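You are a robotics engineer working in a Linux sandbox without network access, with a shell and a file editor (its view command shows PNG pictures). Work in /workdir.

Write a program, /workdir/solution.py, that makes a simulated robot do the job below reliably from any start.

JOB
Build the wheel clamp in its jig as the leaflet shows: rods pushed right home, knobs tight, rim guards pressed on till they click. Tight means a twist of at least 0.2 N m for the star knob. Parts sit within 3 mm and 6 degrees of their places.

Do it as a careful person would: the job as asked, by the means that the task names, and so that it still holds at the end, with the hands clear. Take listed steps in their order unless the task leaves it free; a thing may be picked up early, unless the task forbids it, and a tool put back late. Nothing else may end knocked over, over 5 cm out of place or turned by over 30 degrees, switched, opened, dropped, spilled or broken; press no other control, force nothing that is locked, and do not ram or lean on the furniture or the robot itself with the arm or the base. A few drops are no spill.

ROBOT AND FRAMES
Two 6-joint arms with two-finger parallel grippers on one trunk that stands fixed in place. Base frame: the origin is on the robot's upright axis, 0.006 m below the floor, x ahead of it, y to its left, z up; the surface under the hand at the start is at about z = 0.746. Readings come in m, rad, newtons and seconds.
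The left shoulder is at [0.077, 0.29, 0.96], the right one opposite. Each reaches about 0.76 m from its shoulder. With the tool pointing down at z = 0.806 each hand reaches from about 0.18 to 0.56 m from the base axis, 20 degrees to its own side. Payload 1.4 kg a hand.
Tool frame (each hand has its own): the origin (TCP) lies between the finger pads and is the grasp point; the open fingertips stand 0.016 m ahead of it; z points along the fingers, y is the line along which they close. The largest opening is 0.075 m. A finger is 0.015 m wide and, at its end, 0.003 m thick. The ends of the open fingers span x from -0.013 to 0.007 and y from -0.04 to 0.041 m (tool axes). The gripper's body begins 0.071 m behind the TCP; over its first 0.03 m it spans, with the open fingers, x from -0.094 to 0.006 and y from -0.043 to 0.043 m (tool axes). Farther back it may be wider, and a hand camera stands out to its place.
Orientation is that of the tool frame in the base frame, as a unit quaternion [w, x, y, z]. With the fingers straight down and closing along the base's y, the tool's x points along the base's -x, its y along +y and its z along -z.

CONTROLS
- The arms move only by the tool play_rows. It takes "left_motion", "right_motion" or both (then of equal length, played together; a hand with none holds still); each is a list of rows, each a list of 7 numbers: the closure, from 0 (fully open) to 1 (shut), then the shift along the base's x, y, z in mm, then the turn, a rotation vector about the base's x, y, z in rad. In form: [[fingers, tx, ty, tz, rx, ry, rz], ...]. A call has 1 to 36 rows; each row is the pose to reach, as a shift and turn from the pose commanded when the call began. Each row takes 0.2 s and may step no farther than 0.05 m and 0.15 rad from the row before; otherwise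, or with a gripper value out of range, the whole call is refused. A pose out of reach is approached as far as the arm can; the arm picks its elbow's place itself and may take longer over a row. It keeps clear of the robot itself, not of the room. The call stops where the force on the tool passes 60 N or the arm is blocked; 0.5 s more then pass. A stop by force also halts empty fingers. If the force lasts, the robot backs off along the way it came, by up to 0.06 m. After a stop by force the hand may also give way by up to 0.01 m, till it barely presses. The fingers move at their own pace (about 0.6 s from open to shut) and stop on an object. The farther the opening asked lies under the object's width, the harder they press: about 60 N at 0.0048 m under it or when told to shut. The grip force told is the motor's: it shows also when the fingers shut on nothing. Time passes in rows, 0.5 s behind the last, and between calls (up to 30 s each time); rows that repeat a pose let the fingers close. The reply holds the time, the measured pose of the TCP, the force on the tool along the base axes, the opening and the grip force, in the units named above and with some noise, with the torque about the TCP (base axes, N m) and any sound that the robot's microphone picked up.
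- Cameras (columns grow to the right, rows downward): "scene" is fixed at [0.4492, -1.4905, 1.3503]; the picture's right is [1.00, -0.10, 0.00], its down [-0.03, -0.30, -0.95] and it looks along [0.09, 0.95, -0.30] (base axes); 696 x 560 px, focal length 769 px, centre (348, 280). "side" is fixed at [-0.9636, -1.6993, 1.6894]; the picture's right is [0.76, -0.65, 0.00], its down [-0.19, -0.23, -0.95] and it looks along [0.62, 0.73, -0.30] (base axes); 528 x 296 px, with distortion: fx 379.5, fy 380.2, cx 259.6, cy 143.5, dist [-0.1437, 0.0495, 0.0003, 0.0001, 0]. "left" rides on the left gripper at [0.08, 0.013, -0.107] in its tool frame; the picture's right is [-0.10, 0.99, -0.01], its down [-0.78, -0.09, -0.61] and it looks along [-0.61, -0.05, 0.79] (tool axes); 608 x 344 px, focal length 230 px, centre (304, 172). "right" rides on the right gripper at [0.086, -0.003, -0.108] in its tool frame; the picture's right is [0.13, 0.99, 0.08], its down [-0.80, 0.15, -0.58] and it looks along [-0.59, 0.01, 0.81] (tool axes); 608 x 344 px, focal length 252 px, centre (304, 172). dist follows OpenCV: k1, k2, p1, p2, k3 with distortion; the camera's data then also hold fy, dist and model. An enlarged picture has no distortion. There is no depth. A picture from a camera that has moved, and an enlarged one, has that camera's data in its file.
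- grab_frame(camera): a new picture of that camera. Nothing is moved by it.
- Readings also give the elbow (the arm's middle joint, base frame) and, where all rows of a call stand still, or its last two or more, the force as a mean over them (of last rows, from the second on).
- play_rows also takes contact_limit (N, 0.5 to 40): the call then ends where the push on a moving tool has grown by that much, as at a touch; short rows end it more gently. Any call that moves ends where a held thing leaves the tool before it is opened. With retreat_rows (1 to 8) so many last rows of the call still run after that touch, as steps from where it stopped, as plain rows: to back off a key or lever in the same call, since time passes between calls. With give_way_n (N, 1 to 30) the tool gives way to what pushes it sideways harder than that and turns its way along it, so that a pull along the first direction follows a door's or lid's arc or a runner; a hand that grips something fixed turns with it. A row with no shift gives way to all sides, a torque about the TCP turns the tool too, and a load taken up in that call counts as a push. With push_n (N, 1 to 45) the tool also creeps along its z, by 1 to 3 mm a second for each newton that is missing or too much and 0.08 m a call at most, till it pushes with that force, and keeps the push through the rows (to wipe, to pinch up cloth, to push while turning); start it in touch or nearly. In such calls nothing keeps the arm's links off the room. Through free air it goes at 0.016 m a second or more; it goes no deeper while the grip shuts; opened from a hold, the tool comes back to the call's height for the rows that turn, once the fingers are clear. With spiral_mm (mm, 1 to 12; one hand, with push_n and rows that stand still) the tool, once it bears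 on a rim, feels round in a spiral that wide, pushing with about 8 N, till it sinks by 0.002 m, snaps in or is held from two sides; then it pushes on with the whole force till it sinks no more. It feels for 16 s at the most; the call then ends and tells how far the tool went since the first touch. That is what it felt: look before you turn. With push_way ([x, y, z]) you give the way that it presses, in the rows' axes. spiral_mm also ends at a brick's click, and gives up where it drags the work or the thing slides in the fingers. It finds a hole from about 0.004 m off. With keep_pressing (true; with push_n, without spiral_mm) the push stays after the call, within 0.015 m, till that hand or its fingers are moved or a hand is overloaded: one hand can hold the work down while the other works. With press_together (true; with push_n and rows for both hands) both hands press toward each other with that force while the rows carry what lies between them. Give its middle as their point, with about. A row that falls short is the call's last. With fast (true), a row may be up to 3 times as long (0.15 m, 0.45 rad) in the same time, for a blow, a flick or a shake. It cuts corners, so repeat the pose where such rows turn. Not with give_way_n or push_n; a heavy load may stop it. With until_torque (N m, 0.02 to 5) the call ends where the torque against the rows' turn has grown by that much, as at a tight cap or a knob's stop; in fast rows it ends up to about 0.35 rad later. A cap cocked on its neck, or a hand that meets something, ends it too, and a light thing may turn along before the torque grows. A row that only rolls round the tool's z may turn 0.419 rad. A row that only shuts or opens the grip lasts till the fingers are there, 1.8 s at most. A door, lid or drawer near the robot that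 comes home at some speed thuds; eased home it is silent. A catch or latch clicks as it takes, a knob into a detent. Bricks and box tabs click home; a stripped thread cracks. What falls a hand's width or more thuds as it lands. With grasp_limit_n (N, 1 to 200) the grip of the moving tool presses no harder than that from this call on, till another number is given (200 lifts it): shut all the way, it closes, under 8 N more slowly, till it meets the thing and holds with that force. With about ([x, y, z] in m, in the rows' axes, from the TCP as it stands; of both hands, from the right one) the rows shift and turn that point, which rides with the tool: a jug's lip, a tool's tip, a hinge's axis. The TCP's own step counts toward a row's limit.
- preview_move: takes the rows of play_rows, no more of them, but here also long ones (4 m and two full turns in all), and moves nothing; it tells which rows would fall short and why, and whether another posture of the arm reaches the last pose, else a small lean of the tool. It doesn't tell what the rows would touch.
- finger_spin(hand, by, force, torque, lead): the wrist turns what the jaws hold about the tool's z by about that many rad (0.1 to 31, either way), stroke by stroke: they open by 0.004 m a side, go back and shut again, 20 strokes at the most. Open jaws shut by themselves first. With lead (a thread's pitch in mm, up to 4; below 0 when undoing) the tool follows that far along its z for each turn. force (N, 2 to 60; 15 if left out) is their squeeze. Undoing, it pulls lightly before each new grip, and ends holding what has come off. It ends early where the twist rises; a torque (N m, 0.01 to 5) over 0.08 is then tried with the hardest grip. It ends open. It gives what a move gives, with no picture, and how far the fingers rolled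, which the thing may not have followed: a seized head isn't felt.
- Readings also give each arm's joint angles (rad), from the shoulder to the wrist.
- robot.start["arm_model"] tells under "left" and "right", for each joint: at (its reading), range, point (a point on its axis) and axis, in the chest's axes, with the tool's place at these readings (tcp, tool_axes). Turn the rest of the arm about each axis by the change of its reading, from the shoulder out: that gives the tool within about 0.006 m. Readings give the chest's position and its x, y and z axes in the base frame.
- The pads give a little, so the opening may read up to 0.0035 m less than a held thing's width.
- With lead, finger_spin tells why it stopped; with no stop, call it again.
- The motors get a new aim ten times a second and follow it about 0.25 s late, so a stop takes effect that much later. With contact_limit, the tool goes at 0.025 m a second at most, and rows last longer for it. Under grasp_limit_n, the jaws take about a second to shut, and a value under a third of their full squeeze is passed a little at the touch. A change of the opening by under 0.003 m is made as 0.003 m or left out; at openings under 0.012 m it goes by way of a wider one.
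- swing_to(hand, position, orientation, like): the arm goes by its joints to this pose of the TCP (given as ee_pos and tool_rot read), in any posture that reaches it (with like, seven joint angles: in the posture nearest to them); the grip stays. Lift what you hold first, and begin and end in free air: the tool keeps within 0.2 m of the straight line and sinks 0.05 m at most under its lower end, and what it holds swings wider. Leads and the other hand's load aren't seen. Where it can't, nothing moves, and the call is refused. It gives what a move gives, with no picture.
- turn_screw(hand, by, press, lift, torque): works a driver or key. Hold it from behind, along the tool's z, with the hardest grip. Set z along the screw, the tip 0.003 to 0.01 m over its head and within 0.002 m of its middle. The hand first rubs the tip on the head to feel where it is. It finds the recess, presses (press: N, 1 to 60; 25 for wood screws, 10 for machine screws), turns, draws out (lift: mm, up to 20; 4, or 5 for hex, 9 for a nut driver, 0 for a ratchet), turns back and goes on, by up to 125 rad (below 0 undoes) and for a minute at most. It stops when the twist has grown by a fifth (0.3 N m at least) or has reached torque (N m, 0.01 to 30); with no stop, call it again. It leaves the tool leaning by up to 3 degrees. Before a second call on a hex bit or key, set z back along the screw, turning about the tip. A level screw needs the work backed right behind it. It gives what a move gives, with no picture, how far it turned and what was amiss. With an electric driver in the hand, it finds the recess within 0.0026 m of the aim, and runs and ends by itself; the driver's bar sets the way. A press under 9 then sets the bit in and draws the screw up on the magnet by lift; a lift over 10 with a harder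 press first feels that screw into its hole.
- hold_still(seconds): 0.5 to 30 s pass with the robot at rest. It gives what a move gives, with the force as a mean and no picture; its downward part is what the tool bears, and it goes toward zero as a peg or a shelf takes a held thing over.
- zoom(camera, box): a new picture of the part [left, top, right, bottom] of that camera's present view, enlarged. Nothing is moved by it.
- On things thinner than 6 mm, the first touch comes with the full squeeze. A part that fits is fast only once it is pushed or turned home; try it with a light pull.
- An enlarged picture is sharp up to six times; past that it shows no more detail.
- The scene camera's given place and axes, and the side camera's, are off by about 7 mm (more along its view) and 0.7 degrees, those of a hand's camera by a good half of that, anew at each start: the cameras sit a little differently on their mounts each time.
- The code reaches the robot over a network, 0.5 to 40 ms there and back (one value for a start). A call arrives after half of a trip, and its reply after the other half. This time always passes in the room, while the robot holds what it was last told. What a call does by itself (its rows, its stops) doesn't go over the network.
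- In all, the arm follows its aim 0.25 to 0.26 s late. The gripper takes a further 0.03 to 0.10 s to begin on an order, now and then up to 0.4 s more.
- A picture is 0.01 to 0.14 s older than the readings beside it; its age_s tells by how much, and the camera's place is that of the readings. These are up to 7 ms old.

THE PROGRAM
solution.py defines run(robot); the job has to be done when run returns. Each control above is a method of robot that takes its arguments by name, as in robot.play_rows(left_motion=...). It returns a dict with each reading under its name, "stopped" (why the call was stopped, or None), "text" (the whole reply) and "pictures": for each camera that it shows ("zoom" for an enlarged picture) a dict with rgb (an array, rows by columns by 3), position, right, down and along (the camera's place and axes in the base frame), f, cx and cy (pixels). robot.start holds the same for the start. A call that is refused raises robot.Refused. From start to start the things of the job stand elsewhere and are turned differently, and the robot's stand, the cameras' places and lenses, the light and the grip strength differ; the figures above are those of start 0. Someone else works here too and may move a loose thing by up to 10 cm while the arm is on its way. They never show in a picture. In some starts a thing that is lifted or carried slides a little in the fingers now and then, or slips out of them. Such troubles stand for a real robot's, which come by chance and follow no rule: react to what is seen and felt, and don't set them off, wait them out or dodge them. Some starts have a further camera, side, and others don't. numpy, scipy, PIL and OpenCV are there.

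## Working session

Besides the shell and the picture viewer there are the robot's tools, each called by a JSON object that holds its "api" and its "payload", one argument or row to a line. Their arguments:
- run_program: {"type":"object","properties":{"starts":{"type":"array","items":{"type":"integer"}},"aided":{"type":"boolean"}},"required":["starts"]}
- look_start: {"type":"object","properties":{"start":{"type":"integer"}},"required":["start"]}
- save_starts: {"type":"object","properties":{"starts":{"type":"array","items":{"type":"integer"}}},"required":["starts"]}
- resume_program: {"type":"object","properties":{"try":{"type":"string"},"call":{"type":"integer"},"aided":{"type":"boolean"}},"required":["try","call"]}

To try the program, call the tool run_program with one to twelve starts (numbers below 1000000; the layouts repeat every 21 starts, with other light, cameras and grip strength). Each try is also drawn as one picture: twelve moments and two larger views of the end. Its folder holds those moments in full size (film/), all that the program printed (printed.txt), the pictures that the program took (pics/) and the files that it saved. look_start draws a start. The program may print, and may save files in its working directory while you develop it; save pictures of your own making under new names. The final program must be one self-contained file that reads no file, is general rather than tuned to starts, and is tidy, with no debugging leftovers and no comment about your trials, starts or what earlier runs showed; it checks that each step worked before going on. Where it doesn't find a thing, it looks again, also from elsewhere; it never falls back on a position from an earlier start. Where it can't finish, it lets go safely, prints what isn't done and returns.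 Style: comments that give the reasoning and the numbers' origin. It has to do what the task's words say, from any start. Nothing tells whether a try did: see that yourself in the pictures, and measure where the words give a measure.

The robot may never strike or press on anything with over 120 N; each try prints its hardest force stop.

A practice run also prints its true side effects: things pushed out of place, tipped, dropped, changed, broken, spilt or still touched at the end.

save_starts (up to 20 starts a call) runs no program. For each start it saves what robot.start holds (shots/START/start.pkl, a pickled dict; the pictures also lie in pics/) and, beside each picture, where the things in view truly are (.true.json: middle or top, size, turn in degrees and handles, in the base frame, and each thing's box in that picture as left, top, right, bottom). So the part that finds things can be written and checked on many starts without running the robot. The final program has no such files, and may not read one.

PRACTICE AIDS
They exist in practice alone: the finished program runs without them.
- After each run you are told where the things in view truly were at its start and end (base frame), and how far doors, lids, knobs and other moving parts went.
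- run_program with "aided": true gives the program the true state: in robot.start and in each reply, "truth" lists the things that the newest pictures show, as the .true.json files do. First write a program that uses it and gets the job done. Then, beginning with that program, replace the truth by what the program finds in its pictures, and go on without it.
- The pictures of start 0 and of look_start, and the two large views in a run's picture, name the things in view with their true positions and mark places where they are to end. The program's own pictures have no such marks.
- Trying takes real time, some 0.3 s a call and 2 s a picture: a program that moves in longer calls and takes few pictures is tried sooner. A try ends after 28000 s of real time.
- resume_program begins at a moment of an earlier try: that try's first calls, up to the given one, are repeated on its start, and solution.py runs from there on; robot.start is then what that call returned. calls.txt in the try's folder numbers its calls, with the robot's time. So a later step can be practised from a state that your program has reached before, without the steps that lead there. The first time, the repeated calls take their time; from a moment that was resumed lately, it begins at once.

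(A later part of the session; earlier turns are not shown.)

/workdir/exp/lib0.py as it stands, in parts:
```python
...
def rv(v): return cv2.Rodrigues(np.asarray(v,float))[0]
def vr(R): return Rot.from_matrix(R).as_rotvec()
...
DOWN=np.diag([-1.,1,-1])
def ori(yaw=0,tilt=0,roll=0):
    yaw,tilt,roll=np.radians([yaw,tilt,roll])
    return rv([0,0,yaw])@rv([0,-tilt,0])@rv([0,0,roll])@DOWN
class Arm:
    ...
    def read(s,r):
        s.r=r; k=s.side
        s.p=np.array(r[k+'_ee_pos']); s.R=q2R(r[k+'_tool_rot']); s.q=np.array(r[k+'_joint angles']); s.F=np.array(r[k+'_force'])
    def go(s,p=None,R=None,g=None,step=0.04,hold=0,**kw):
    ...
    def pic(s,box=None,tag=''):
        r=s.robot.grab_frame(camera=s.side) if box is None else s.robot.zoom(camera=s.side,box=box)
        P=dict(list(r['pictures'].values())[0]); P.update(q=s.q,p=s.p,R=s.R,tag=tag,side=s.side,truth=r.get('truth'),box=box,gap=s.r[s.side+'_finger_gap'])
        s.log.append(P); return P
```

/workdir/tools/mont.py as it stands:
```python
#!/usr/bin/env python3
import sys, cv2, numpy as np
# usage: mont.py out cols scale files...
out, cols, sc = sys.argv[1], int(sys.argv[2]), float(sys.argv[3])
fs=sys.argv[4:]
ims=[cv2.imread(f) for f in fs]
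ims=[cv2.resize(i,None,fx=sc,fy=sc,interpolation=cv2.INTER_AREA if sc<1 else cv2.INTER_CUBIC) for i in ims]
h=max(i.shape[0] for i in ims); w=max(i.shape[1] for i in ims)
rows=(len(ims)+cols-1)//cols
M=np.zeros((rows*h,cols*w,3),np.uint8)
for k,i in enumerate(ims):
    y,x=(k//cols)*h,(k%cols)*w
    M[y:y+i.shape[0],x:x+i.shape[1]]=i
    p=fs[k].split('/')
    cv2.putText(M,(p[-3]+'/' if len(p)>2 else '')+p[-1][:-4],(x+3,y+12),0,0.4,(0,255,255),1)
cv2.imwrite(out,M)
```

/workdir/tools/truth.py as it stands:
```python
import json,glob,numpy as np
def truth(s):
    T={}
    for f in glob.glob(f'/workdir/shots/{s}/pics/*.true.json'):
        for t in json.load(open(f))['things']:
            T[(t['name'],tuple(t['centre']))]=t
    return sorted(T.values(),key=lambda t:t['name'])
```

View /workdir/v/a.png

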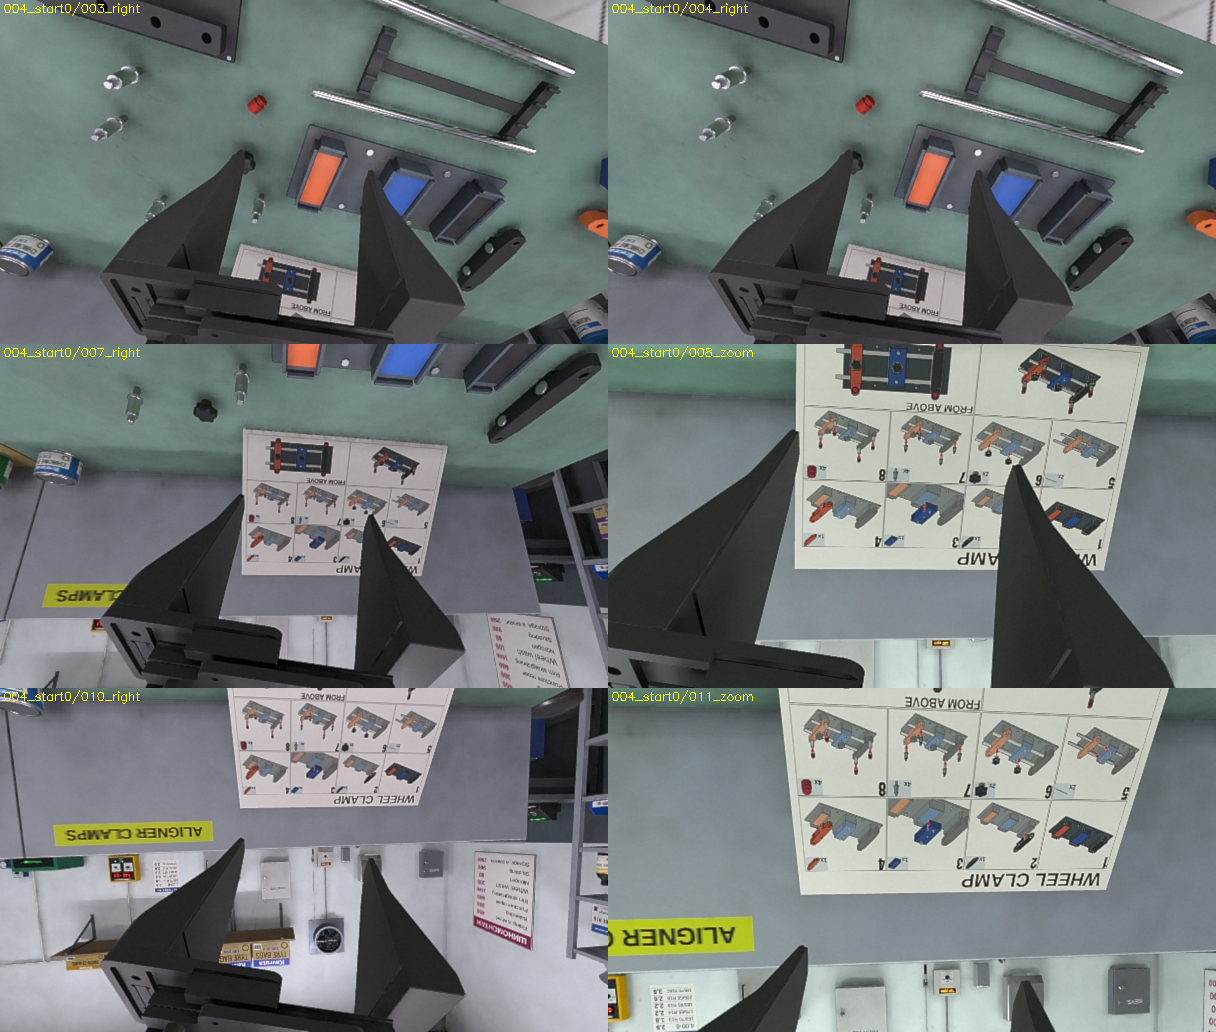

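```bash
cd /workdir; grep '^right t' runs/004_start0/printed.txt | tail -36 | head -24| python3 -c "
import sys,re
for l in sys.stdin:
    a=[list(map(float,x.split())) for x in re.findall(r'\[([^\]]+)\]',l)]
    print(a[0],[round(x+y,1) for x,y in zip(a[1],[26.3,52,-6.4])],a[3],a[4])"; python3 -c "
import json
for f in ['000_right','003_right','004_right','008_zoom']: print(open('runs/004_start0/pics/'+f+'.json').read())"
```

```text
[480.7, 2.7, 873.4] [-0.2, -0.3, -0.6] [1.5, 0.5, 0.4] [0.546, 1.157, 0.0, 0.44, 1.538, 1.573, 0.227]
[479.7, 2.7, 873.4] [-0.3, -1.0, -1.4] [3.7, 2.2, 0.2] [0.546, 1.15, 0.0, 0.457, 1.532, 1.573, 0.227]
[478.7, 2.7, 873.4] [0.1, -1.2, -2.0] [3.9, 2.8, 0.7] [0.546, 1.143, 0.0, 0.473, 1.524, 1.573, 0.227]
[477.7, 2.7, 873.4] [-0.2, -1.0, -2.0] [3.8, 2.3, -0.1] [0.548, 1.122, 0.0, 0.515, 1.503, 1.573, 0.227]
[476.7, 2.7, 873.4] [0.5, -1.2, -1.7] [4.2, 2.8, 0.0] [0.548, 1.117, 0.0, 0.522, 1.499, 1.573, 0.227]
[475.7, 2.7, 873.4] [-0.8, -1.3, -1.8] [4.9, 2.5, 0.7] [0.55, 1.098, 0.0, 0.562, 1.48, 1.573, 0.227]
[474.7, 2.7, 873.4] [0.1, -0.4, -1.2] [5.8, 3.2, 0.1] [0.552, 1.096, 0.0, 0.562, 1.48, 1.573, 0.229]
[473.7, 2.7, 873.4] [-0.2, -1.3, -1.0] [5.4, 2.4, 0.3] [0.552, 1.086, 0.0, 0.583, 1.473, 1.573, 0.229]
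[473.7, 3.7, 873.4] [0.0, -0.7, -0.8] [-2.1, -1.7, -1.5] [0.553, 1.087, 0.0, 0.576, 1.473, 1.573, 0.23]
[473.7, 4.7, 873.4] [-1.0, -1.1, -0.9] [3.8, 2.6, 0.2] [0.557, 1.086, 0.0, 0.579, 1.473, 1.573, 0.232]
[473.7, 5.7, 873.4] [0.5, -0.7, 0.5] [-5.1, -4.3, -0.2] [0.557, 1.093, 0.0, 0.56, 1.48, 1.573, 0.234]
[473.7, 6.7, 873.4] [0.8, -1.0, 0.8] [-1.4, -1.4, 0.0] [0.557, 1.093, 0.0, 0.557, 1.478, 1.573, 0.234]
[473.7, 7.7, 873.4] [0.2, -0.4, 0.4] [-4.5, -1.9, -0.2] [0.56, 1.1, 0.0, 0.55, 1.482, 1.573, 0.237]
[473.7, 8.7, 873.4] [0.5, -0.5, 0.2] [-4.8, -2.3, 0.0] [0.562, 1.103, 0.0, 0.541, 1.485, 1.573, 0.239]
[473.7, 7.7, 873.4] [0.7, 0.3, 0.3] [-1.0, -1.4, -0.3] [0.562, 1.103, 0.0, 0.541, 1.485, 1.573, 0.239]
[473.7, 6.7, 873.4] [-0.5, -0.5, -1.4] [3.1, 2.3, -0.7] [0.56, 1.101, 0.0, 0.553, 1.482, 1.573, 0.239]
[473.7, 5.7, 873.4] [-1.1, -0.4, -1.6] [3.7, 2.9, -0.2] [0.559, 1.098, 0.0, 0.562, 1.48, 1.573, 0.237]
[473.7, 4.7, 873.4] [-1.8, -0.2, -1.5] [5.4, 3.1, 0.0] [0.559, 1.087, 0.0, 0.579, 1.473, 1.573, 0.237]
[473.7, 3.7, 873.4] [-1.4, -0.5, -2.0] [4.5, 3.0, 0.3] [0.555, 1.084, 0.0, 0.592, 1.466, 1.573, 0.237]
[473.7, 2.7, 873.4] [-0.9, -0.1, -1.8] [3.7, 2.7, 1.4] [0.553, 1.082, 0.0, 0.592, 1.466, 1.573, 0.237]
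[473.7, 1.7, 873.4] [-0.9, -0.6, -2.4] [4.9, 3.5, 0.7] [0.552, 1.073, 0.0, 0.611, 1.456, 1.573, 0.236]
[473.7, 0.7, 873.4] [-0.8, -0.2, -1.8] [4.7, 3.5, -0.4] [0.55, 1.072, 0.0, 0.613, 1.456, 1.573, 0.236]
[473.7, 0.7, 874.4] [-0.6, -0.3, -1.4] [4.9, 2.9, 0.9] [0.55, 1.068, 0.0, 0.613, 1.456, 1.573, 0.234]
[473.7, 0.7, 875.4] [-0.9, -0.6, -2.6] [4.4, 2.8, 0.3] [0.55, 1.066, 0.0, 0.616, 1.456, 1.573, 0.234]
{"position": [0.2668, -0.2456, 1.084], "right": [-0.132, 0.9887, -0.0712], "down": [0.7952, 0.1486, 0.5878], "along": [0.5917, 0.021, -0.8059], "f": 252.5, "cx": 304.0, "cy": 172.0, "age_s": 0.022}
{"position": [0.3405, -0.1306, 1.0645], "right": [-0.4275, 0.901, -0.0738], "down": [0.7057, 0.3837, 0.5956], "along": [0.565, 0.2026, -0.7999], "f": 252.5, "cx": 304.0, "cy": 172.0, "age_s": 0.033}
{"position": [0.3405, -0.1306, 1.0644], "right": [-0.4273, 0.9011, -0.0737], "down": [0.7056, 0.3834, 0.5958], "along": [0.5652, 0.2026, -0.7997], "f": 252.5, "cx": 304.0, "cy": 172.0, "age_s": 0.04}
{"position": [0.3574, -0.0808, 1.0328], "right": [-0.2269, 0.9718, -0.0636], "down": [0.2249, 0.1159, 0.9675], "along": [0.9476, 0.2053, -0.2449], "f": 434.2, "cx": 293.7, "cy": 123.8, "age_s": 0.045}
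```

```bash
cd /workdir
cat >> exp/lib0.py <<'E'
LIM=np.array([[-2.5,2.5],[-1.536,2.059],[0.30,3.054],[-1.536,1.536],[-1.536,1.536],[-2.059,2.059]])
def ik(side,p,R):
    W=p+R@[-0.044,0,-0.1666]-[0.06,0.3 if side=='left' else -0.3,0.96]
    psi=np.arctan2(W[1],W[0]); M=rv([0,0,-psi])@R@DOWN
    a5=-np.arcsin(np.clip(M[1,2],-1,1)); a6=np.arctan2(M[1,0],M[1,1]); phi=np.pi+np.arctan2(M[0,2],M[2,2])
    r=np.hypot(W[0],W[1])-0.02-0.0738*np.sin(phi); z=W[2]-0.0738*np.cos(phi)
    c=(r*r+z*z-0.264**2-0.2522**2)/(2*0.264*0.2522)
    if abs(c)>1: return None
    e=np.arccos(c); q2=np.arctan2(r,z)-np.arctan2(0.2522*np.sin(e),0.264+0.2522*c); q3=e+0.2398
    return np.array([psi,q2,q3,phi-q2-q3,a5,a6])
def fk(side,q,frames=False):
    psi,q2,q3,q4,a5,a6=q; phi=q2+q3+q4; f=q2+q3-0.2398
    Z=rv([0,0,psi]); b=np.array([0.06,0.3 if side=='left' else -0.3,0.96])
    P2=b+Z@[0.02,0,0]; P3=P2+Z@[0.264*np.sin(q2),0,0.264*np.cos(q2)]; P4=P3+Z@[0.2522*np.sin(f),0,0.2522*np.cos(f)]
    W=P4+Z@[0.0738*np.sin(phi),0,0.0738*np.cos(phi)]
    R4=Z@rv([0,phi-np.pi,0]); R=R4@rv([a5,0,0])@rv([0,0,a6])@DOWN
    p=W-R@[-0.044,0,-0.1666]
    if frames: return p,R,[b,P2,P3,P4,W,W],[Z[:,2],Z[:,1],Z[:,1],Z[:,1],R4[:,0],-R[:,2]]
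    return p,R
def ok(side,p,R,m=0.05):
    q=ik(side,np.array(p,float),R)
    return q is not None and (q>LIM[:,0]+m).all() and (q<LIM[:,1]-m).all()
def pathok(side,p0,R0,p1,R1):
    w=vr(R1@R0.T)
    return all(ok(side,p0+(p1-p0)*t,rv(w*t)@R0,0.02) for t in np.linspace(0.1,1,10))
E
cat > exp/e2.py <<'E'
def run(robot):
    rng=np.random.default_rng(1)
    A=Arm(robot,'right'); L=Arm(robot,'left')
    for a in (A,L): print(ik(a.side,a.p,a.R),a.q)
    L.go([0.28,0.45,1.0],ori(30,15)); A.go([0.28,-0.45,1.0],ori(-30,15))
    for a,sg in ((A,-1),(L,1)):
        n=0
        while n<45:
            p=np.array([rng.uniform(0.25,0.6),sg*rng.uniform(-0.1,0.45),rng.uniform(0.87,1.02)])
            R=ori(rng.uniform(-100,100)-sg*20,rng.uniform(-30,45))
            if not ok(a.side,p,R) or not pathok(a.side,a.cp,a.cR,p,R): continue
            if np.hypot(p[0]-0.06,p[1]-sg*0.3)<0.25: continue
            a.go(p,R,hold=1); P=a.pic(); P['cp']=a.cp; P['cR']=a.cR; P['F']=a.F; n+=1
            if np.linalg.norm(a.p-a.cp)>0.02: a.cp=a.p; a.cR=a.R
        a.go(a.cp*[1,1,0]+[0,0,0.97],ori(0,25))
        a.go([0.28,sg*0.45,1.0],ori(sg*30,15))
    pickle.dump(A.log+L.log,open('log.pkl','wb'))
    print('\n'*3000)
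E
cat exp/lib0.py exp/e2.py > solution.py
```

```text
(no output)
```

{"api": "run_program", "payload": {
  "starts": [0,6,5],
  "aided": true
}}

```text
start 0: the program ran to its end; ended at 277 s after 186 calls; force stops 0; side effects: none; picture: runs/005_start0/film.png
truly, at the start (base frame, m): end bracket middle [0.624, 0.329, 0.761], turned 100.0 degrees; head carriage middle [0.361, 0.375, 0.767], turned -129.0 degrees; sliding bracket middle [0.468, 0.47, 0.767], turned 1.0 degrees; guide rod middle [0.321, 0.015, 0.752], turned -178.0 degrees; guide rod middle [0.424, 0.062, 0.752], turned -175.0 degrees; clamp claw middle [0.492, -0.306, 0.776], turned -147.0 degrees; clamp claw middle [0.569, -0.329, 0.776], turned 156.0 degrees; clamp claw middle [0.707, -0.271, 0.776], turned 81.0 degrees; clamp claw middle [0.638, -0.112, 0.776], turned 62.0 degrees; star knob middle [0.568, -0.154, 0.76], turned -154.0 degrees; star knob middle [0.721, -0.175, 0.76], turned -150.0 degrees; rim guard middle [0.479, -0.156, 0.755], turned 150.0 degrees; rim guard middle [0.325, -0.253, 0.755], turned -50.0 degrees; rim guard middle [0.422, -0.455, 0.755], turned 158.0 degrees; rim guard middle [0.407, -0.4, 0.762], turned 31.0 degrees
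truly, at the end (base frame, m): end bracket middle [0.624, 0.329, 0.761], turned 100.0 degrees; head carriage middle [0.361, 0.375, 0.767], turned -129.0 degrees; sliding bracket middle [0.468, 0.47, 0.767], turned 1.0 degrees; guide rod middle [0.321, 0.015, 0.752], turned -178.0 degrees; guide rod middle [0.424, 0.062, 0.752], turned -175.0 degrees; clamp claw middle [0.492, -0.306, 0.776], turned -147.0 degrees; clamp claw middle [0.569, -0.329, 0.776], turned 156.0 degrees; clamp claw middle [0.707, -0.271, 0.776], turned 81.0 degrees; clamp claw middle [0.638, -0.112, 0.776], turned 62.0 degrees; star knob middle [0.568, -0.154, 0.76], turned -154.0 degrees; star knob middle [0.721, -0.175, 0.76], turned -150.0 degrees; rim guard middle [0.479, -0.156, 0.755], turned 150.0 degrees; rim guard middle [0.325, -0.253, 0.755], turned -50.0 degrees; rim guard middle [0.422, -0.455, 0.755], turned 158.0 degrees; rim guard middle [0.407, -0.4, 0.762], turned 31.0 degrees

start 6: the program ran to its end; ended at 275 s after 186 calls; force stops 0; side effects: none; picture: runs/005_start6/film.png
truly, at the start (base frame, m): end bracket middle [0.54, 0.393, 0.756], turned -16.0 degrees; head carriage middle [0.416, 0.374, 0.762], turned -170.0 degrees; sliding bracket middle [0.73, 0.433, 0.762], turned -16.0 degrees; guide rod middle [0.387, 0.071, 0.747], turned -179.0 degrees; guide rod middle [0.514, 0.073, 0.747], turned 180.0 degrees; clamp claw middle [0.713, -0.314, 0.772], turned -150.0 degrees; clamp claw middle [0.441, -0.183, 0.779], turned 71.0 degrees; clamp claw middle [0.772, -0.239, 0.772], turned 0.0 degrees; clamp claw middle [0.55, -0.311, 0.772], turned -13.0 degrees; star knob middle [0.755, -0.068, 0.755], turned 93.0 degrees; star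 knob middle [0.637, -0.154, 0.755], turned -152.0 degrees; rim guard middle [0.382, -0.226, 0.749], turned -109.0 degrees; rim guard middle [0.428, -0.308, 0.757], turned -65.0 degrees; rim guard middle [0.394, -0.28, 0.749], turned -104.0 degrees; rim guard middle [0.43, -0.474, 0.749], turned 134.0 degrees
truly, at the end (base frame, m): end bracket middle [0.54, 0.393, 0.756], turned -16.0 degrees; head carriage middle [0.416, 0.374, 0.762], turned -170.0 degrees; sliding bracket middle [0.73, 0.433, 0.762], turned -16.0 degrees; guide rod middle [0.387, 0.071, 0.747], turned -179.0 degrees; guide rod middle [0.514, 0.073, 0.747], turned 180.0 degrees; clamp claw middle [0.713, -0.314, 0.772], turned -150.0 degrees; clamp claw middle [0.441, -0.183, 0.779], turned 71.0 degrees; clamp claw middle [0.772, -0.239, 0.772], turned 0.0 degrees; clamp claw middle [0.55, -0.311, 0.772], turned -13.0 degrees; star knob middle [0.755, -0.068, 0.755], turned 93.0 degrees; star knob middle [0.637, -0.154, 0.755], turned -152.0 degrees; rim guard middle [0.382, -0.226, 0.749], turned -109.0 degrees; rim guard middle [0.428, -0.308, 0.757], turned -65.0 degrees; rim guard middle [0.394, -0.28, 0.749], turned -104.0 degrees; rim guard middle [0.43, -0.474, 0.749], turned 134.0 degrees

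start 5: the program ran to its end; ended at 272 s after 186 calls; force stops 0; side effects: none; picture: runs/005_start5/film.png
truly, at the start (base frame, m): end bracket middle [0.659, 0.376, 0.76], turned 57.0 degrees; head carriage middle [0.408, 0.387, 0.767], turned -74.0 degrees; sliding bracket middle [0.556, 0.562, 0.767], turned -85.0 degrees; guide rod middle [0.318, 0.176, 0.751], turned 176.0 degrees; guide rod middle [0.431, 0.132, 0.751], turned -178.0 degrees; clamp claw middle [0.536, -0.213, 0.776], turned -132.0 degrees; clamp claw middle [0.516, -0.386, 0.776], turned 48.0 degrees; clamp claw middle [0.666, -0.199, 0.776], turned 79.0 degrees; clamp claw middle [0.574, -0.06, 0.776], turned 80.0 degrees; star knob middle [0.632, -0.118, 0.76], turned -147.0 degrees; star knob middle [0.504, -0.115, 0.76], turned 111.0 degrees; rim guard middle [0.355, -0.185, 0.762], turned 11.0 degrees; rim guard middle [0.297, -0.166, 0.754], turned -158.0 degrees; rim guard middle [0.354, -0.271, 0.762], turned 87.0 degrees; rim guard middle [0.311, -0.35, 0.754], turned 58.0 degrees
truly, at the end (base frame, m): end bracket middle [0.659, 0.376, 0.76], turned 57.0 degrees; head carriage middle [0.408, 0.387, 0.767], turned -74.0 degrees; sliding bracket middle [0.556, 0.562, 0.767], turned -85.0 degrees; guide rod middle [0.318, 0.176, 0.751], turned 176.0 degrees; guide rod middle [0.431, 0.132, 0.751], turned -178.0 degrees; clamp claw middle [0.536, -0.213, 0.776], turned -132.0 degrees; clamp claw middle [0.516, -0.386, 0.776], turned 48.0 degrees; clamp claw middle [0.666, -0.199, 0.776], turned 79.0 degrees; clamp claw middle [0.574, -0.06, 0.776], turned 80.0 degrees; star knob middle [0.632, -0.118, 0.76], turned -147.0 degrees; star knob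 middle [0.504, -0.115, 0.76], turned 111.0 degrees; rim guard middle [0.355, -0.185, 0.762], turned 11.0 degrees; rim guard middle [0.297, -0.166, 0.754], turned -158.0 degrees; rim guard middle [0.354, -0.271, 0.762], turned 87.0 degrees; rim guard middle [0.311, -0.35, 0.754], turned 58.0 degrees
```

```bash
cd /workdir; head -2 runs/005_start0/printed.txt; cat > tools/sfm.py <<'E'
import sys,pickle,cv2,numpy as np,scipy.sparse as sp, scipy.linalg
sys.path.insert(0,'/workdir/exp')
from lib0 import *
def cam(P): return np.array([P['right'],P['down'],P['along']]).T, np.array(P['position'])
def ortho(R):
    u,_,v=np.linalg.svd(R); return u@v
def sfm(log):
    sift=cv2.SIFT_create(nfeatures=1200,contrastThreshold=0.02,enable_precise_upscale=True)
    masks={}
    for s in ('left','right'):
        G=[cv2.cvtColor(P['rgb'],cv2.COLOR_RGB2GRAY) for P in log if P['side']==s and P['box'] is None]
        if not G: continue
        G=np.array(G,float); sd=np.percentile(G,85,axis=0)-np.percentile(G,15,axis=0)
        m=(np.percentile(G,80,axis=0)<100); m[290:,120:490]=1
        masks[s]=255-cv2.dilate(m.astype(np.uint8)*255,np.ones((13,13)))
    F=[]
    for P in log:
        k,d=sift.detectAndCompute(cv2.cvtColor(P['rgb'],cv2.COLOR_RGB2GRAY),masks[P['side']])
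        u=np.array([x.pt for x in k]); F.append(((u+0.5-[P['cx'],P['cy']])/P['f'],d))
    Rs=[ortho(cam(P)[0]) for P in log]; Cs=[cam(P)[1] for P in log]; n=len(log)
    par={}
    def find(a):
        while par.setdefault(a,a)!=a: par[a]=par[par[a]]; a=par[a]
        return a
    pairs=set()
    for i in range(n):
        d=[np.linalg.norm(Cs[i]-Cs[j])+0.25*np.arccos(np.clip(Rs[i][:,2]@Rs[j][:,2],-1,1)) for j in range(n)]
        for j in np.argsort(d)[1:16]: pairs.add((min(i,j),max(i,j)))
    bf=cv2.BFMatcher()
    for i,j in pairs:
        m=[a for a,b in bf.knnMatch(F[i][1],F[j][1],k=2) if a.distance<0.72*b.distance]
        if len(m)<20: continue
        a=F[i][0][[x.queryIdx for x in m]]; b=F[j][0][[x.trainIdx for x in m]]
        E,inl=cv2.findEssentialMat(a,b,np.eye(3),cv2.RANSAC,0.999,0.8/240)
        if inl.sum()<16: continue
        for x,o in zip(m,inl.ravel()):
            if o: par[find((i,x.queryIdx))]=find((j,x.trainIdx))
    tr={}
    for a in list(par): tr.setdefault(find(a),[]).append(a)
    tr=[t for t in tr.values() if len(t)>=3 and len(set(a for a,_ in t))==len(t)]
    ci=np.array([a for t in tr for a,_ in t]); pi=np.array([k for k,t in enumerate(tr) for _ in t]); uv=np.array([F[a][0][b] for t in tr for a,b in t])
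    R0=np.array(Rs); C0=np.array(Cs); R=R0.copy(); C=C0.copy()
    def tri():
        d=np.einsum('nij,nj->ni',R[ci],np.c_[uv,np.ones(len(uv))]); d/=np.linalg.norm(d,axis=1)[:,None]
        M=np.eye(3)-d[:,:,None]*d[:,None,:]; A=np.zeros((len(tr),3,3)); b=np.zeros((len(tr),3))
        np.add.at(A,pi,M+1e-5*np.eye(3)); np.add.at(b,pi,np.einsum('nij,nj->ni',M,C[ci])+1e-5*(C[ci]+d*0.6)); return np.linalg.solve(A,b[...,None])[...,0]
    for it,c in enumerate([20]*4+[8]*4+[3]*4+[1]*6+[0.5]*6):
        if it in(0,4,8,12): X=tri()
        D=X[pi]-C[ci]; Y=np.einsum('nji,nj->ni',R[ci],D); z=np.maximum(Y[:,2],0.03); e=(Y[:,:2]/z[:,None]-uv)*240
        w=(Y[:,2]>0.05)/np.sqrt(1+(e**2).sum(1)/c**2)/max(c/2,0.3)
        K=np.zeros((len(z),2,3)); K[:,0,0]=K[:,1,1]=1/z; K[:,:,2]=-Y[:,:2]/z[:,None]**2; K*=240*w[:,None,None]
        JX=np.einsum('nij,nkj->nik',K,R[ci]); JC=np.concatenate([-JX,np.cross(JX,D[:,None,:])],2); r=e*w[:,None]
        V=np.zeros((len(tr),3,3))+np.eye(3)*1.0; np.add.at(V,pi,JX.transpose(0,2,1)@JX); Vi=np.linalg.inv(V)
        gx=np.zeros((len(tr),3)); np.add.at(gx,pi,np.einsum('nij,ni->nj',JX,r))
        U=np.zeros((n,6,6)); np.add.at(U,ci,JC.transpose(0,2,1)@JC); gc=np.zeros((n,6)); np.add.at(gc,ci,np.einsum('nij,ni->nj',JC,r))
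        pw=np.array([1/0.01]*3+[1/0.07]*3)**2; U+=np.diag(pw); gc+=pw*np.c_[C-C0,[vr(a@b.T) for a,b in zip(R,R0)]]
        W=np.zeros((n,6,len(tr),3)); W[ci,:,pi,:]=JC.transpose(0,2,1)@JX
        WV=np.einsum('apj,pjk->apk',W.reshape(n*6,-1,3),Vi).reshape(n*6,-1); W=W.reshape(n*6,-1)
        dc=-np.linalg.solve(scipy.linalg.block_diag(*U)-WV@W.T,gc.ravel()-WV@gx.ravel())
        X=X-np.einsum('pjk,pk->pj',Vi,gx+(W.T@dc).reshape(-1,3)); dc=dc.reshape(n,6)
        C=C+dc[:,:3]; R=np.array([rv(d)@a for d,a in zip(dc[:,3:],R)])
    en=np.linalg.norm(e,axis=1); print('tracks',len(tr),'median px',np.median(en),'inl',(en<1).mean())
    return R,C,X,np.bincount(ci[en<1],minlength=n),R0,C0
if __name__=='__main__':
    d=sys.argv[1]; log=[P for P in pickle.load(open(d+'/log.pkl','rb')) if P['box'] is None]
    pickle.dump(sfm(log),open(d+'/sfm.pkl','wb'))
E
for s in 0 5 6; do python3 tools/sfm.py runs/005_start$s; done
python3 - <<'E'
import sys; sys.path.insert(0,'tools')
from sfm import *
np.set_printoptions(suppress=True,precision=1,linewidth=150)
for s in (0,5,6):
  d=f'runs/005_start{s}'; log=pickle.load(open(d+'/log.pkl','rb')); R,C,X,cnt,R0,C0=pickle.load(open(d+'/sfm.pkl','rb'))
  for side in('right','left'):
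    E=[]
    for i,P in enumerate(log):
        if P['side']!=side or cnt[i]<30: continue
        dR=R[i]@R0[i].T; tcp=C[i]+dR@(P['p']-C0[i])
        E.append(np.r_[(tcp-P['p'])*1e3,(C[i]-C0[i])*1e3,np.degrees(vr(dR)),np.degrees(P['R'].T@vr(dR)),(P['p']-P['cp'])*1e3])
    E=np.array(E); print(s,side,len(E),'\n mean',E.mean(0),'\n sd  ',E.std(0))
E
```

```text
[ 0.16667853  0.26755309  1.5395626   1.33152039  0.00559092 -0.1626868 ] [0.168 0.267 0.    1.539 1.33  1.566 0.164]
[-0.53249659  0.25693347  1.55222124  1.32940735 -0.00517832  0.52650446] [0.532 0.257 0.    1.555 1.328 1.566 0.527]
tracks 1333 median px 0.207332342521544 inl 0.8660419920180461
tracks 1749 median px 0.22681237945340454 inl 0.8552214186017003
tracks 1811 median px 0.23883523747126573 inl 0.8633421241908416
0 right 31 
 mean [ 1.7  0.1  0.7  1.7  3.   1.5  1.6  1.2 -3.9 -0.8  0.4  4.6  0.5  0.1 -0.1] 
 sd   [4.1 3.9 2.  7.8 5.4 2.2 0.9 1.5 0.7 0.6 0.9 0.3 1.  1.1 1. ]
0 left 23 
 mean [ 0.5  1.6  0.9 -0.4 -0.1  0.2 -0.2 -0.5  1.2 -0.4 -0.4 -1.2 -0.1  0.5 -0. ] 
 sd   [4.4 5.8 2.6 5.7 6.  2.8 0.2 0.1 0.2 0.4 0.3 0.2 1.1 0.9 0.9]
5 right 31 
 mean [ 3.1 -2.6 -0.8  2.6  1.7  0.  -1.7  0.1 -1.8  1.2  0.4  1.6  0.2 -0.1 -0.3] 
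 sd   [3.4 1.9 2.9 5.3 2.4 2.4 0.6 0.8 0.3 0.6 1.6 0.5 1.2 1.2 0.9]
5 left 35 
 mean [-1.5  3.1 -2.5 -1.2 -1.8 -0.7  2.3  0.6  1.2 -1.7  0.9 -0.8 -0.2  0.3 -0. ] 
 sd   [2.4 5.1 4.  2.7 4.4 5.3 0.8 1.4 0.7 1.1 2.1 0.4 1.  1.  1. ]
6 right 27 
 mean [ 0.6  1.4  0.6  3.3  1.9  3.5  1.9  3.1 -2.5 -1.4  1.9  3.4  0.1  0.  -0.2] 
 sd   [2.7 3.7 3.7 4.9 4.  4.4 0.8 1.2 0.6 1.5 1.4 0.8 0.8 0.8 0.7]
6 left 43 
 mean [ 2.1 -1.5  2.5 -2.9 -0.7 -2.   0.7 -3.9 -1.  -1.4 -2.4  1.3 -0.4  0.   0.1] 
 sd   [4.8 8.4 7.6 5.3 6.5 6.8 2.3 0.9 0.3 2.9 1.8 1.3 0.8 0.9 0.7]
```

```bash
cd /workdir; cat > tools/kinfit.py <<'E'
import sys; sys.path.insert(0,'/workdir/tools')
from sfm import *
from scipy.optimize import least_squares
np.set_printoptions(suppress=True,precision=2,linewidth=170)
def gravity(side,q):
    p,R,pts,ax=fk(side,q,True)
    ms=[((pts[1]+pts[2])/2,1.4,1),((pts[2]+pts[3])/2,1.0,2),((pts[3]+pts[4])/2,0.5,3),(pts[4]+R[:,2]*0.02,0.4,4),(pts[4]+R[:,2]*0.08,0.7,5)]
    return np.array([sum(np.cross(c-pts[j],[0,0,-9.8*m])@ax[j] for c,m,k in ms if k>=j) for j in range(6)])
for s in (0,5,6):
  d=f'runs/005_start{s}'; log=pickle.load(open(d+'/log.pkl','rb')); R,C,X,cnt,R0,C0=pickle.load(open(d+'/sfm.pkl','rb'))
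  for side in('right','left'):
    I=[i for i,P in enumerate(log) if P['side']==side and cnt[i]>=50]
    Q=[ik(side,log[i]['p'],log[i]['R']) for i in I]; G=[gravity(side,q) for q in Q]
    Rc=ortho(sum(log[i]['R'].T@R0[i] for i in I)); pc=np.mean([log[i]['R'].T@(C0[i]-log[i]['p']) for i in I],0)
    def res(x,act):
        y=np.zeros(25); y[act]=x; out=[]
        for i,q,g in zip(I,Q,G):
            p0,T0=fk(side,q); p,T=fk(side,q+y[7:13]+y[19:25]*g*0.1)
            T=T@rv(y[13:16]); p=p+T@y[16:19]
            dR=T@T0.T; c=p+dR@(C0[i]-p0); r=dR@R0[i]
            Gs=rv(y[0:3]); cc=Gs@(C[i]-[.4,0,1])*(1+y[6])+[.4,0,1]+y[3:6]
            out.append(np.r_[(c-cc)*1e3,np.degrees(vr(r@(Gs@R[i]).T))*8])
        return np.r_[np.ravel(out),x*10]
    print(s,side,len(I))
    for name,act in (('tool',list(range(7))+list(range(13,19))),('tool+off',list(range(19))),('tool+flex',list(range(7))+list(range(13,25))),('all',list(range(25)))):
        o=least_squares(res,np.zeros(len(act)),args=(act,),loss='soft_l1'); r=o.fun[:len(I)*6].reshape(-1,6); y=np.zeros(25); y[act]=o.x
        print('  %-9s'%name,'pos %.2f rot %.2f'%(np.median(np.linalg.norm(r[:,:3],axis=1)),np.median(np.linalg.norm(r[:,3:],axis=1))/8),'sc %.3f'%y[6],'G',np.degrees(y[:3]),'off',np.degrees(y[7:13]),'tool',np.degrees(y[13:16]),y[16:19]*1e3,'flex',np.degrees(y[20:24])*.1)
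E
python3 tools/kinfit.py
```

```text
0 right 23
  tool      pos 2.00 rot 0.54 sc -0.006 G [-0.61 -0.69 -0.47] off [0. 0. 0. 0. 0. 0.] tool [-0.26  0.19  4.8 ] [ 3.36  4.51 -3.32] flex [0. 0. 0. 0.]
  tool+off  pos 0.76 rot 0.22 sc -0.007 G [ 0.48  0.47 -0.28] off [ 0.12  0.28  0.37 -0.    2.05 -2.52] tool [ 0.35 -0.03  2.51] [ 2.19  1.56 -3.05] flex [0. 0. 0. 0.]
  tool+flex pos 2.24 rot 0.48 sc -0.007 G [-1.14  0.02 -0.48] off [0. 0. 0. 0. 0. 0.] tool [-0.11 -0.26  4.78] [ 2.55  4.32 -2.14] flex [0.07 0.1  0.39 1.36]
  all       pos 0.70 rot 0.11 sc -0.008 G [ 0.35  0.55 -0.3 ] off [ 0.09  0.08  0.94  0.12  1.98 -2.5 ] tool [ 0.34 -0.36  2.49] [ 1.76  1.61 -1.82] flex [ 0.03 -0.1   0.47  1.24]
0 left 21
  tool      pos 1.71 rot 0.18 sc -0.015 G [ 0.12  0.61 -1.15] off [0. 0. 0. 0. 0. 0.] tool [ 0.05  0.11 -0.11] [-8.55 -7.14  1.71] flex [0. 0. 0. 0.]
  tool+off  pos 1.07 rot 0.19 sc -0.008 G [0.17 0.75 0.19] off [ 1.38  0.78  0.05 -0.7   0.04  0.04] tool [ 0.06  0.12 -0.02] [-7.02 -7.22  2.95] flex [0. 0. 0. 0.]
  tool+flex pos 1.12 rot 0.15 sc -0.012 G [ 0.14  0.71 -1.12] off [0. 0. 0. 0. 0. 0.] tool [ 0.01 -0.2  -0.15] [-8.27 -7.07  3.36] flex [ 0.04 -0.06  0.58  1.15]
  all       pos 0.99 rot 0.15 sc -0.009 G [ 0.15  0.73 -0.33] off [ 0.8   0.41 -0.29 -0.59  0.02  0.07] tool [ 0.02 -0.2  -0.06] [-7.42 -7.11  4.3 ] flex [0.03 0.05 0.48 1.15]
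5 right 30
  tool      pos 1.95 rot 0.70 sc -0.003 G [1.89 0.15 0.17] off [0. 0. 0. 0. 0. 0.] tool [0.1  0.31 1.72] [-1.32  4.3   1.56] flex [0. 0. 0. 0.]
  tool+off  pos 0.87 rot 0.28 sc -0.009 G [0.44 1.53 0.6 ] off [ 0.66  0.76  0.25  1.25 -1.05 -0.94] tool [-0.33 -0.01  0.93] [-2.49  4.37  1.29] flex [0. 0. 0. 0.]
  tool+flex pos 1.51 rot 0.37 sc -0.013 G [ 1.07  1.74 -0.03] off [0. 0. 0. 0. 0. 0.] tool [ 0.07 -0.35  1.91] [-3.81  4.43  2.53] flex [0.04 0.34 0.44 1.06]
  all       pos 0.77 rot 0.15 sc -0.011 G [0.31 1.56 0.08] off [ 0.1   0.5   0.12  1.37 -1.06 -0.9 ] tool [-0.27 -0.34  0.89] [-2.94  4.31  2.97] flex [0.03 0.03 0.57 1.33]
5 left 29
  tool      pos 3.79 rot 1.26 sc -0.002 G [-1.8  -0.73  0.7 ] off [0. 0. 0. 0. 0. 0.] tool [-0.9   0.58 -1.74] [ 8.11  0.15 -1.7 ] flex [0. 0. 0. 0.]
  tool+off  pos 0.84 rot 0.20 sc -0.006 G [0.49 1.12 3.04] off [1.85 0.54 0.3  1.06 3.5  0.88] tool [ 0.06  0.31 -0.88] [ 6.18 -0.6  -1.44] flex [0. 0. 0. 0.]
  tool+flex pos 3.14 rot 1.13 sc -0.013 G [-1.82  0.82  0.77] off [0. 0. 0. 0. 0. 0.] tool [-0.85  0.69 -1.74] [ 6.98  0.02 -1.28] flex [-0.02  0.28  0.18 -1.08]
  all       pos 0.75 rot 0.14 sc -0.007 G [0.47 1.09 1.39] off [0.14 0.08 0.2  1.19 3.55 0.92] tool [ 0.1   0.02 -0.92] [ 5.95 -0.66  0.38] flex [0.04 0.01 0.55 1.29]
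6 right 23
  tool      pos 2.11 rot 0.51 sc 0.009 G [-0.93 -2.56 -0.2 ] off [0. 0. 0. 0. 0. 0.] tool [-0.55  0.5   3.16] [ 0.59  3.09 -6.81] flex [0. 0. 0. 0.]
  tool+off  pos 0.93 rot 0.21 sc 0.007 G [-0.18 -0.88  0.2 ] off [ 0.31  0.85  0.45  0.03  1.85 -1.7 ] tool [-0.14  0.25  1.69] [-0.13  1.04 -6.77] flex [0. 0. 0. 0.]
  tool+flex pos 2.44 rot 0.46 sc 0.004 G [-1.62 -1.48 -0.18] off [0. 0. 0. 0. 0. 0.] tool [-0.46  0.22  3.12] [-0.18  3.1  -6.47] flex [0.05 0.18 0.37 0.43]
  all       pos 0.78 rot 0.13 sc 0.005 G [-0.22 -0.79 -0.08] off [-0.    0.46  0.28  0.15  1.88 -1.67] tool [-0.14 -0.    1.67] [-0.62  1.02 -5.8 ] flex [0.04 0.04 0.38 0.93]
6 left 38
  tool      pos 7.86 rot 1.59 sc -0.040 G [-0.34  3.3   0.63] off [0. 0. 0. 0. 0. 0.] tool [-0.84 -0.67  0.71] [-12.95   2.76  -0.68] flex [0. 0. 0. 0.]
  tool+off  pos 0.97 rot 0.23 sc 0.009 G [-0.7  -1.94 -4.83] off [-4.77  0.02  0.98 -7.43 -0.   -0.66] tool [-0.4   0.26  0.65] [-3.51  1.44  4.33] flex [0. 0. 0. 0.]
  tool+flex pos 5.80 rot 0.21 sc 0.017 G [-0.67 -1.9  -0.15] off [0. 0. 0. 0. 0. 0.] tool [-0.33  0.02  1.37] [-1.48  2.61  5.09] flex [ 0.01 -1.25  1.43  1.14]
  all       pos 1.15 rot 0.14 sc 0.006 G [-0.65 -1.94 -3.26] off [-3.19 -0.78  0.63 -7.52  0.06 -0.66] tool [-0.37  0.11  0.66] [-3.98  1.3   5.53] flex [0.07 0.14 0.2  0.95]
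```

```bash
cd /workdir
cat > exp/e3.py <<'E'
def proj(P,X):
    d=np.array(X)-P['position']; z=d@P['along']; return np.array([P['cx']+P['f']*(d@P['right'])/z,P['cy']+P['f']*(d@P['down'])/z])
def box(c,k):
    w,h=304/k,172/k; c=np.clip(c,[w,h],[608-w,344-h]); return [float(x) for x in (c[0]-w,c[1]-h,c[0]+w,c[1]+h)]
def view(a,X,yaw,tilt,d,zs,tag):
    R=ori(yaw,tilt); p=np.array(X)-R@(np.array([0.083,0,-0.107])+d*np.array([-0.40,0,0.917]))
    if not ok(a.side,p,R) or p[2]<0.825 or not pathok(a.side,a.cp,a.cR,p,R): return False
    a.go(p,R,hold=3); P=a.pic(tag=tag)
    for Y,k in zs: a.pic(box(proj(P,Y),k),tag=tag)
    return True
def run(robot):
    rng=np.random.default_rng(1)
    A=Arm(robot,'right'); L=Arm(robot,'left')
    L.go([0.28,0.45,1.0],ori(30,15)); A.go([0.35,-0.3,0.95],ori(0,15))
    J=[0.535,0.07,0.77]
    def many(a,X,d,zs,tag,n):
        done=[]
        for _ in range(3000):
            y,t=rng.uniform(-150,150),rng.uniform(-25,45); v=ori(y,t+24)[:,2]
            if any(v@u>0.93 for u in done): continue
            if view(a,X,y,t,d*rng.uniform(1,1.3),zs,tag): done.append(v)
            if len(done)==n: break
    jz=[(J,1.7),([0.535,-0.02,0.77],3),(J,3),([0.535,0.16,0.77],3)]
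    many(A,J,0.27,jz,'jig',4)
    for X,k,tag in (([0.492,-0.306,0.776],4,'claw'),([0.568,-0.154,0.76],5,'knob'),([0.479,-0.156,0.755],6,'guard'),([0.435,-0.095,0.752],5,'rod'),([0.40,-0.31,0.76],1.7,'holder'),([0.37,0.07,0.76],1.7,'rack')):
        many(A,X,0.21 if k>2 else 0.27,[(X,k)],tag,4)
    A.go(A.cp*[1,1,0]+[0,0,0.95],ori(0,25)); A.go([0.35,-0.3,0.95],ori(0,15))
    many(L,J,0.27,jz,'jig',4)
    for X,k,tag in (([0.624,0.329,0.761],2.2,'end'),([0.361,0.375,0.767],2.8,'carriage'),([0.468,0.47,0.767],2.2,'slider')):
        many(L,X,0.22,[(X,k)],tag,6)
    L.go([0.35,0.3,0.95],ori(0,25)); L.go([0.4,0.08,0.93],ori(-80,45))
    for yaw,g in ((0,0),(0,1),(-85,1),(-85,0),(80,0)):
        A.go([0.42,-0.16,0.87],ori(max(yaw,-75),0),g=g,hold=5); P=L.pic(tag='hand'); L.pic(box(proj(P,A.p+[0,0,0.03]),3),tag='hand')
        L.log[-1]['other']=L.log[-2]['other']=(A.p,A.R); A.pic(tag='own')
    pickle.dump(A.log+L.log,open('log.pkl','wb'))
    print('\n'*3000)
E
cat exp/lib0.py exp/e3.py > solution.py
```

```text
(no output)
```

{"api": "run_program", "payload": {
  "starts": [0],
  "aided": true
}}

```text
start 0: the program ran to its end; ended at 196 s after 200 calls; force stops 0; side effects: none; picture: runs/006_start0/film.png
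truly, at the start (base frame, m): end bracket middle [0.624, 0.329, 0.761], turned 100.0 degrees; head carriage middle [0.361, 0.375, 0.767], turned -129.0 degrees; sliding bracket middle [0.468, 0.47, 0.767], turned 1.0 degrees; guide rod middle [0.321, 0.015, 0.752], turned -178.0 degrees; guide rod middle [0.424, 0.062, 0.752], turned -175.0 degrees; clamp claw middle [0.492, -0.306, 0.776], turned -147.0 degrees; clamp claw middle [0.569, -0.329, 0.776], turned 156.0 degrees; clamp claw middle [0.707, -0.271, 0.776], turned 81.0 degrees; clamp claw middle [0.638, -0.112, 0.776], turned 62.0 degrees; star knob middle [0.568, -0.154, 0.76], turned -154.0 degrees; star knob middle [0.721, -0.175, 0.76], turned -150.0 degrees; rim guard middle [0.479, -0.156, 0.755], turned 150.0 degrees; rim guard middle [0.325, -0.253, 0.755], turned -50.0 degrees; rim guard middle [0.422, -0.455, 0.755], turned 158.0 degrees; rim guard middle [0.407, -0.4, 0.762], turned 31.0 degrees
truly, at the end (base frame, m): end bracket middle [0.624, 0.329, 0.761], turned 100.0 degrees; head carriage middle [0.361, 0.375, 0.767], turned -129.0 degrees; sliding bracket middle [0.468, 0.47, 0.767], turned 1.0 degrees; guide rod middle [0.321, 0.015, 0.752], turned -178.0 degrees; guide rod middle [0.424, 0.062, 0.752], turned -175.0 degrees; clamp claw middle [0.492, -0.306, 0.776], turned -147.0 degrees; clamp claw middle [0.569, -0.329, 0.776], turned 156.0 degrees; clamp claw middle [0.707, -0.271, 0.776], turned 81.0 degrees; clamp claw middle [0.638, -0.112, 0.776], turned 62.0 degrees; star knob middle [0.568, -0.154, 0.76], turned -154.0 degrees; star knob middle [0.721, -0.175, 0.76], turned -150.0 degrees; rim guard middle [0.479, -0.156, 0.755], turned 150.0 degrees; rim guard middle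 [0.325, -0.253, 0.755], turned -50.0 degrees; rim guard middle [0.422, -0.455, 0.755], turned 158.0 degrees; rim guard middle [0.407, -0.4, 0.762], turned 31.0 degrees
```

```bash
cd /workdir; cat > tools/vw.py <<'E'
import cv2,numpy as np,pickle
def mont(ims,cols,out='/workdir/v/a.png',sc=1,labels=None):
    ims=[cv2.resize(i,None,fx=sc,fy=sc,interpolation=cv2.INTER_AREA if sc<1 else cv2.INTER_CUBIC) if sc!=1 else i for i in ims]
    ims=[np.dstack([i]*3) if i.ndim==2 else i for i in ims]
    h=max(i.shape[0] for i in ims); w=max(i.shape[1] for i in ims); rows=(len(ims)+cols-1)//cols
    M=np.zeros((rows*h,cols*w,3),np.uint8)
    for k,i in enumerate(ims):
        y,x=(k//cols)*h,(k%cols)*w; M[y:y+i.shape[0],x:x+i.shape[1]]=i
        if labels is not None: cv2.putText(M,str(labels[k]),(x+3,y+12),0,0.42,(255,255,0),1)
    cv2.imwrite(out,M[...,::-1])
E
python3 - <<'E'
import sys; sys.path.insert(0,'tools')
from vw import *
log=pickle.load(open('runs/006_start0/log.pkl','rb'))
T={}
for i,P in enumerate(log):
    if P['box'] is not None or P['tag']=='own': T.setdefault(P['tag'],[]).append(i)
print(T)
I=T['hand'][:5]+T['own'][1:2]; mont([log[i]['rgb'][::-1,::-1] for i in I],2,labels=I)
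I=T['end'][:3]+T['slider'][:3]; mont([log[i]['rgb'][::-1,::-1] for i in I],2,'v/b.png',labels=I)
E
```

```text
{'jig': [1, 2, 3, 4, 6, 7, 8, 9, 11, 12, 13, 14, 16, 17, 18, 19, 74, 75, 76, 77, 79, 80, 81, 82, 84, 85, 86, 87, 89, 90, 91, 92], 'claw': [21, 23, 25, 27], 'knob': [29, 31, 33, 35], 'guard': [37, 39, 41, 43], 'rod': [45, 47, 49, 51], 'holder': [53, 55, 57, 59], 'rack': [61, 63, 65, 67], 'own': [68, 69, 70, 71, 72], 'end': [94, 96, 98, 100, 102, 104], 'carriage': [106, 108, 110, 112, 114, 116], 'slider': [118, 120, 122, 124, 126, 128], 'hand': [130, 132, 134, 136, 138]}
```

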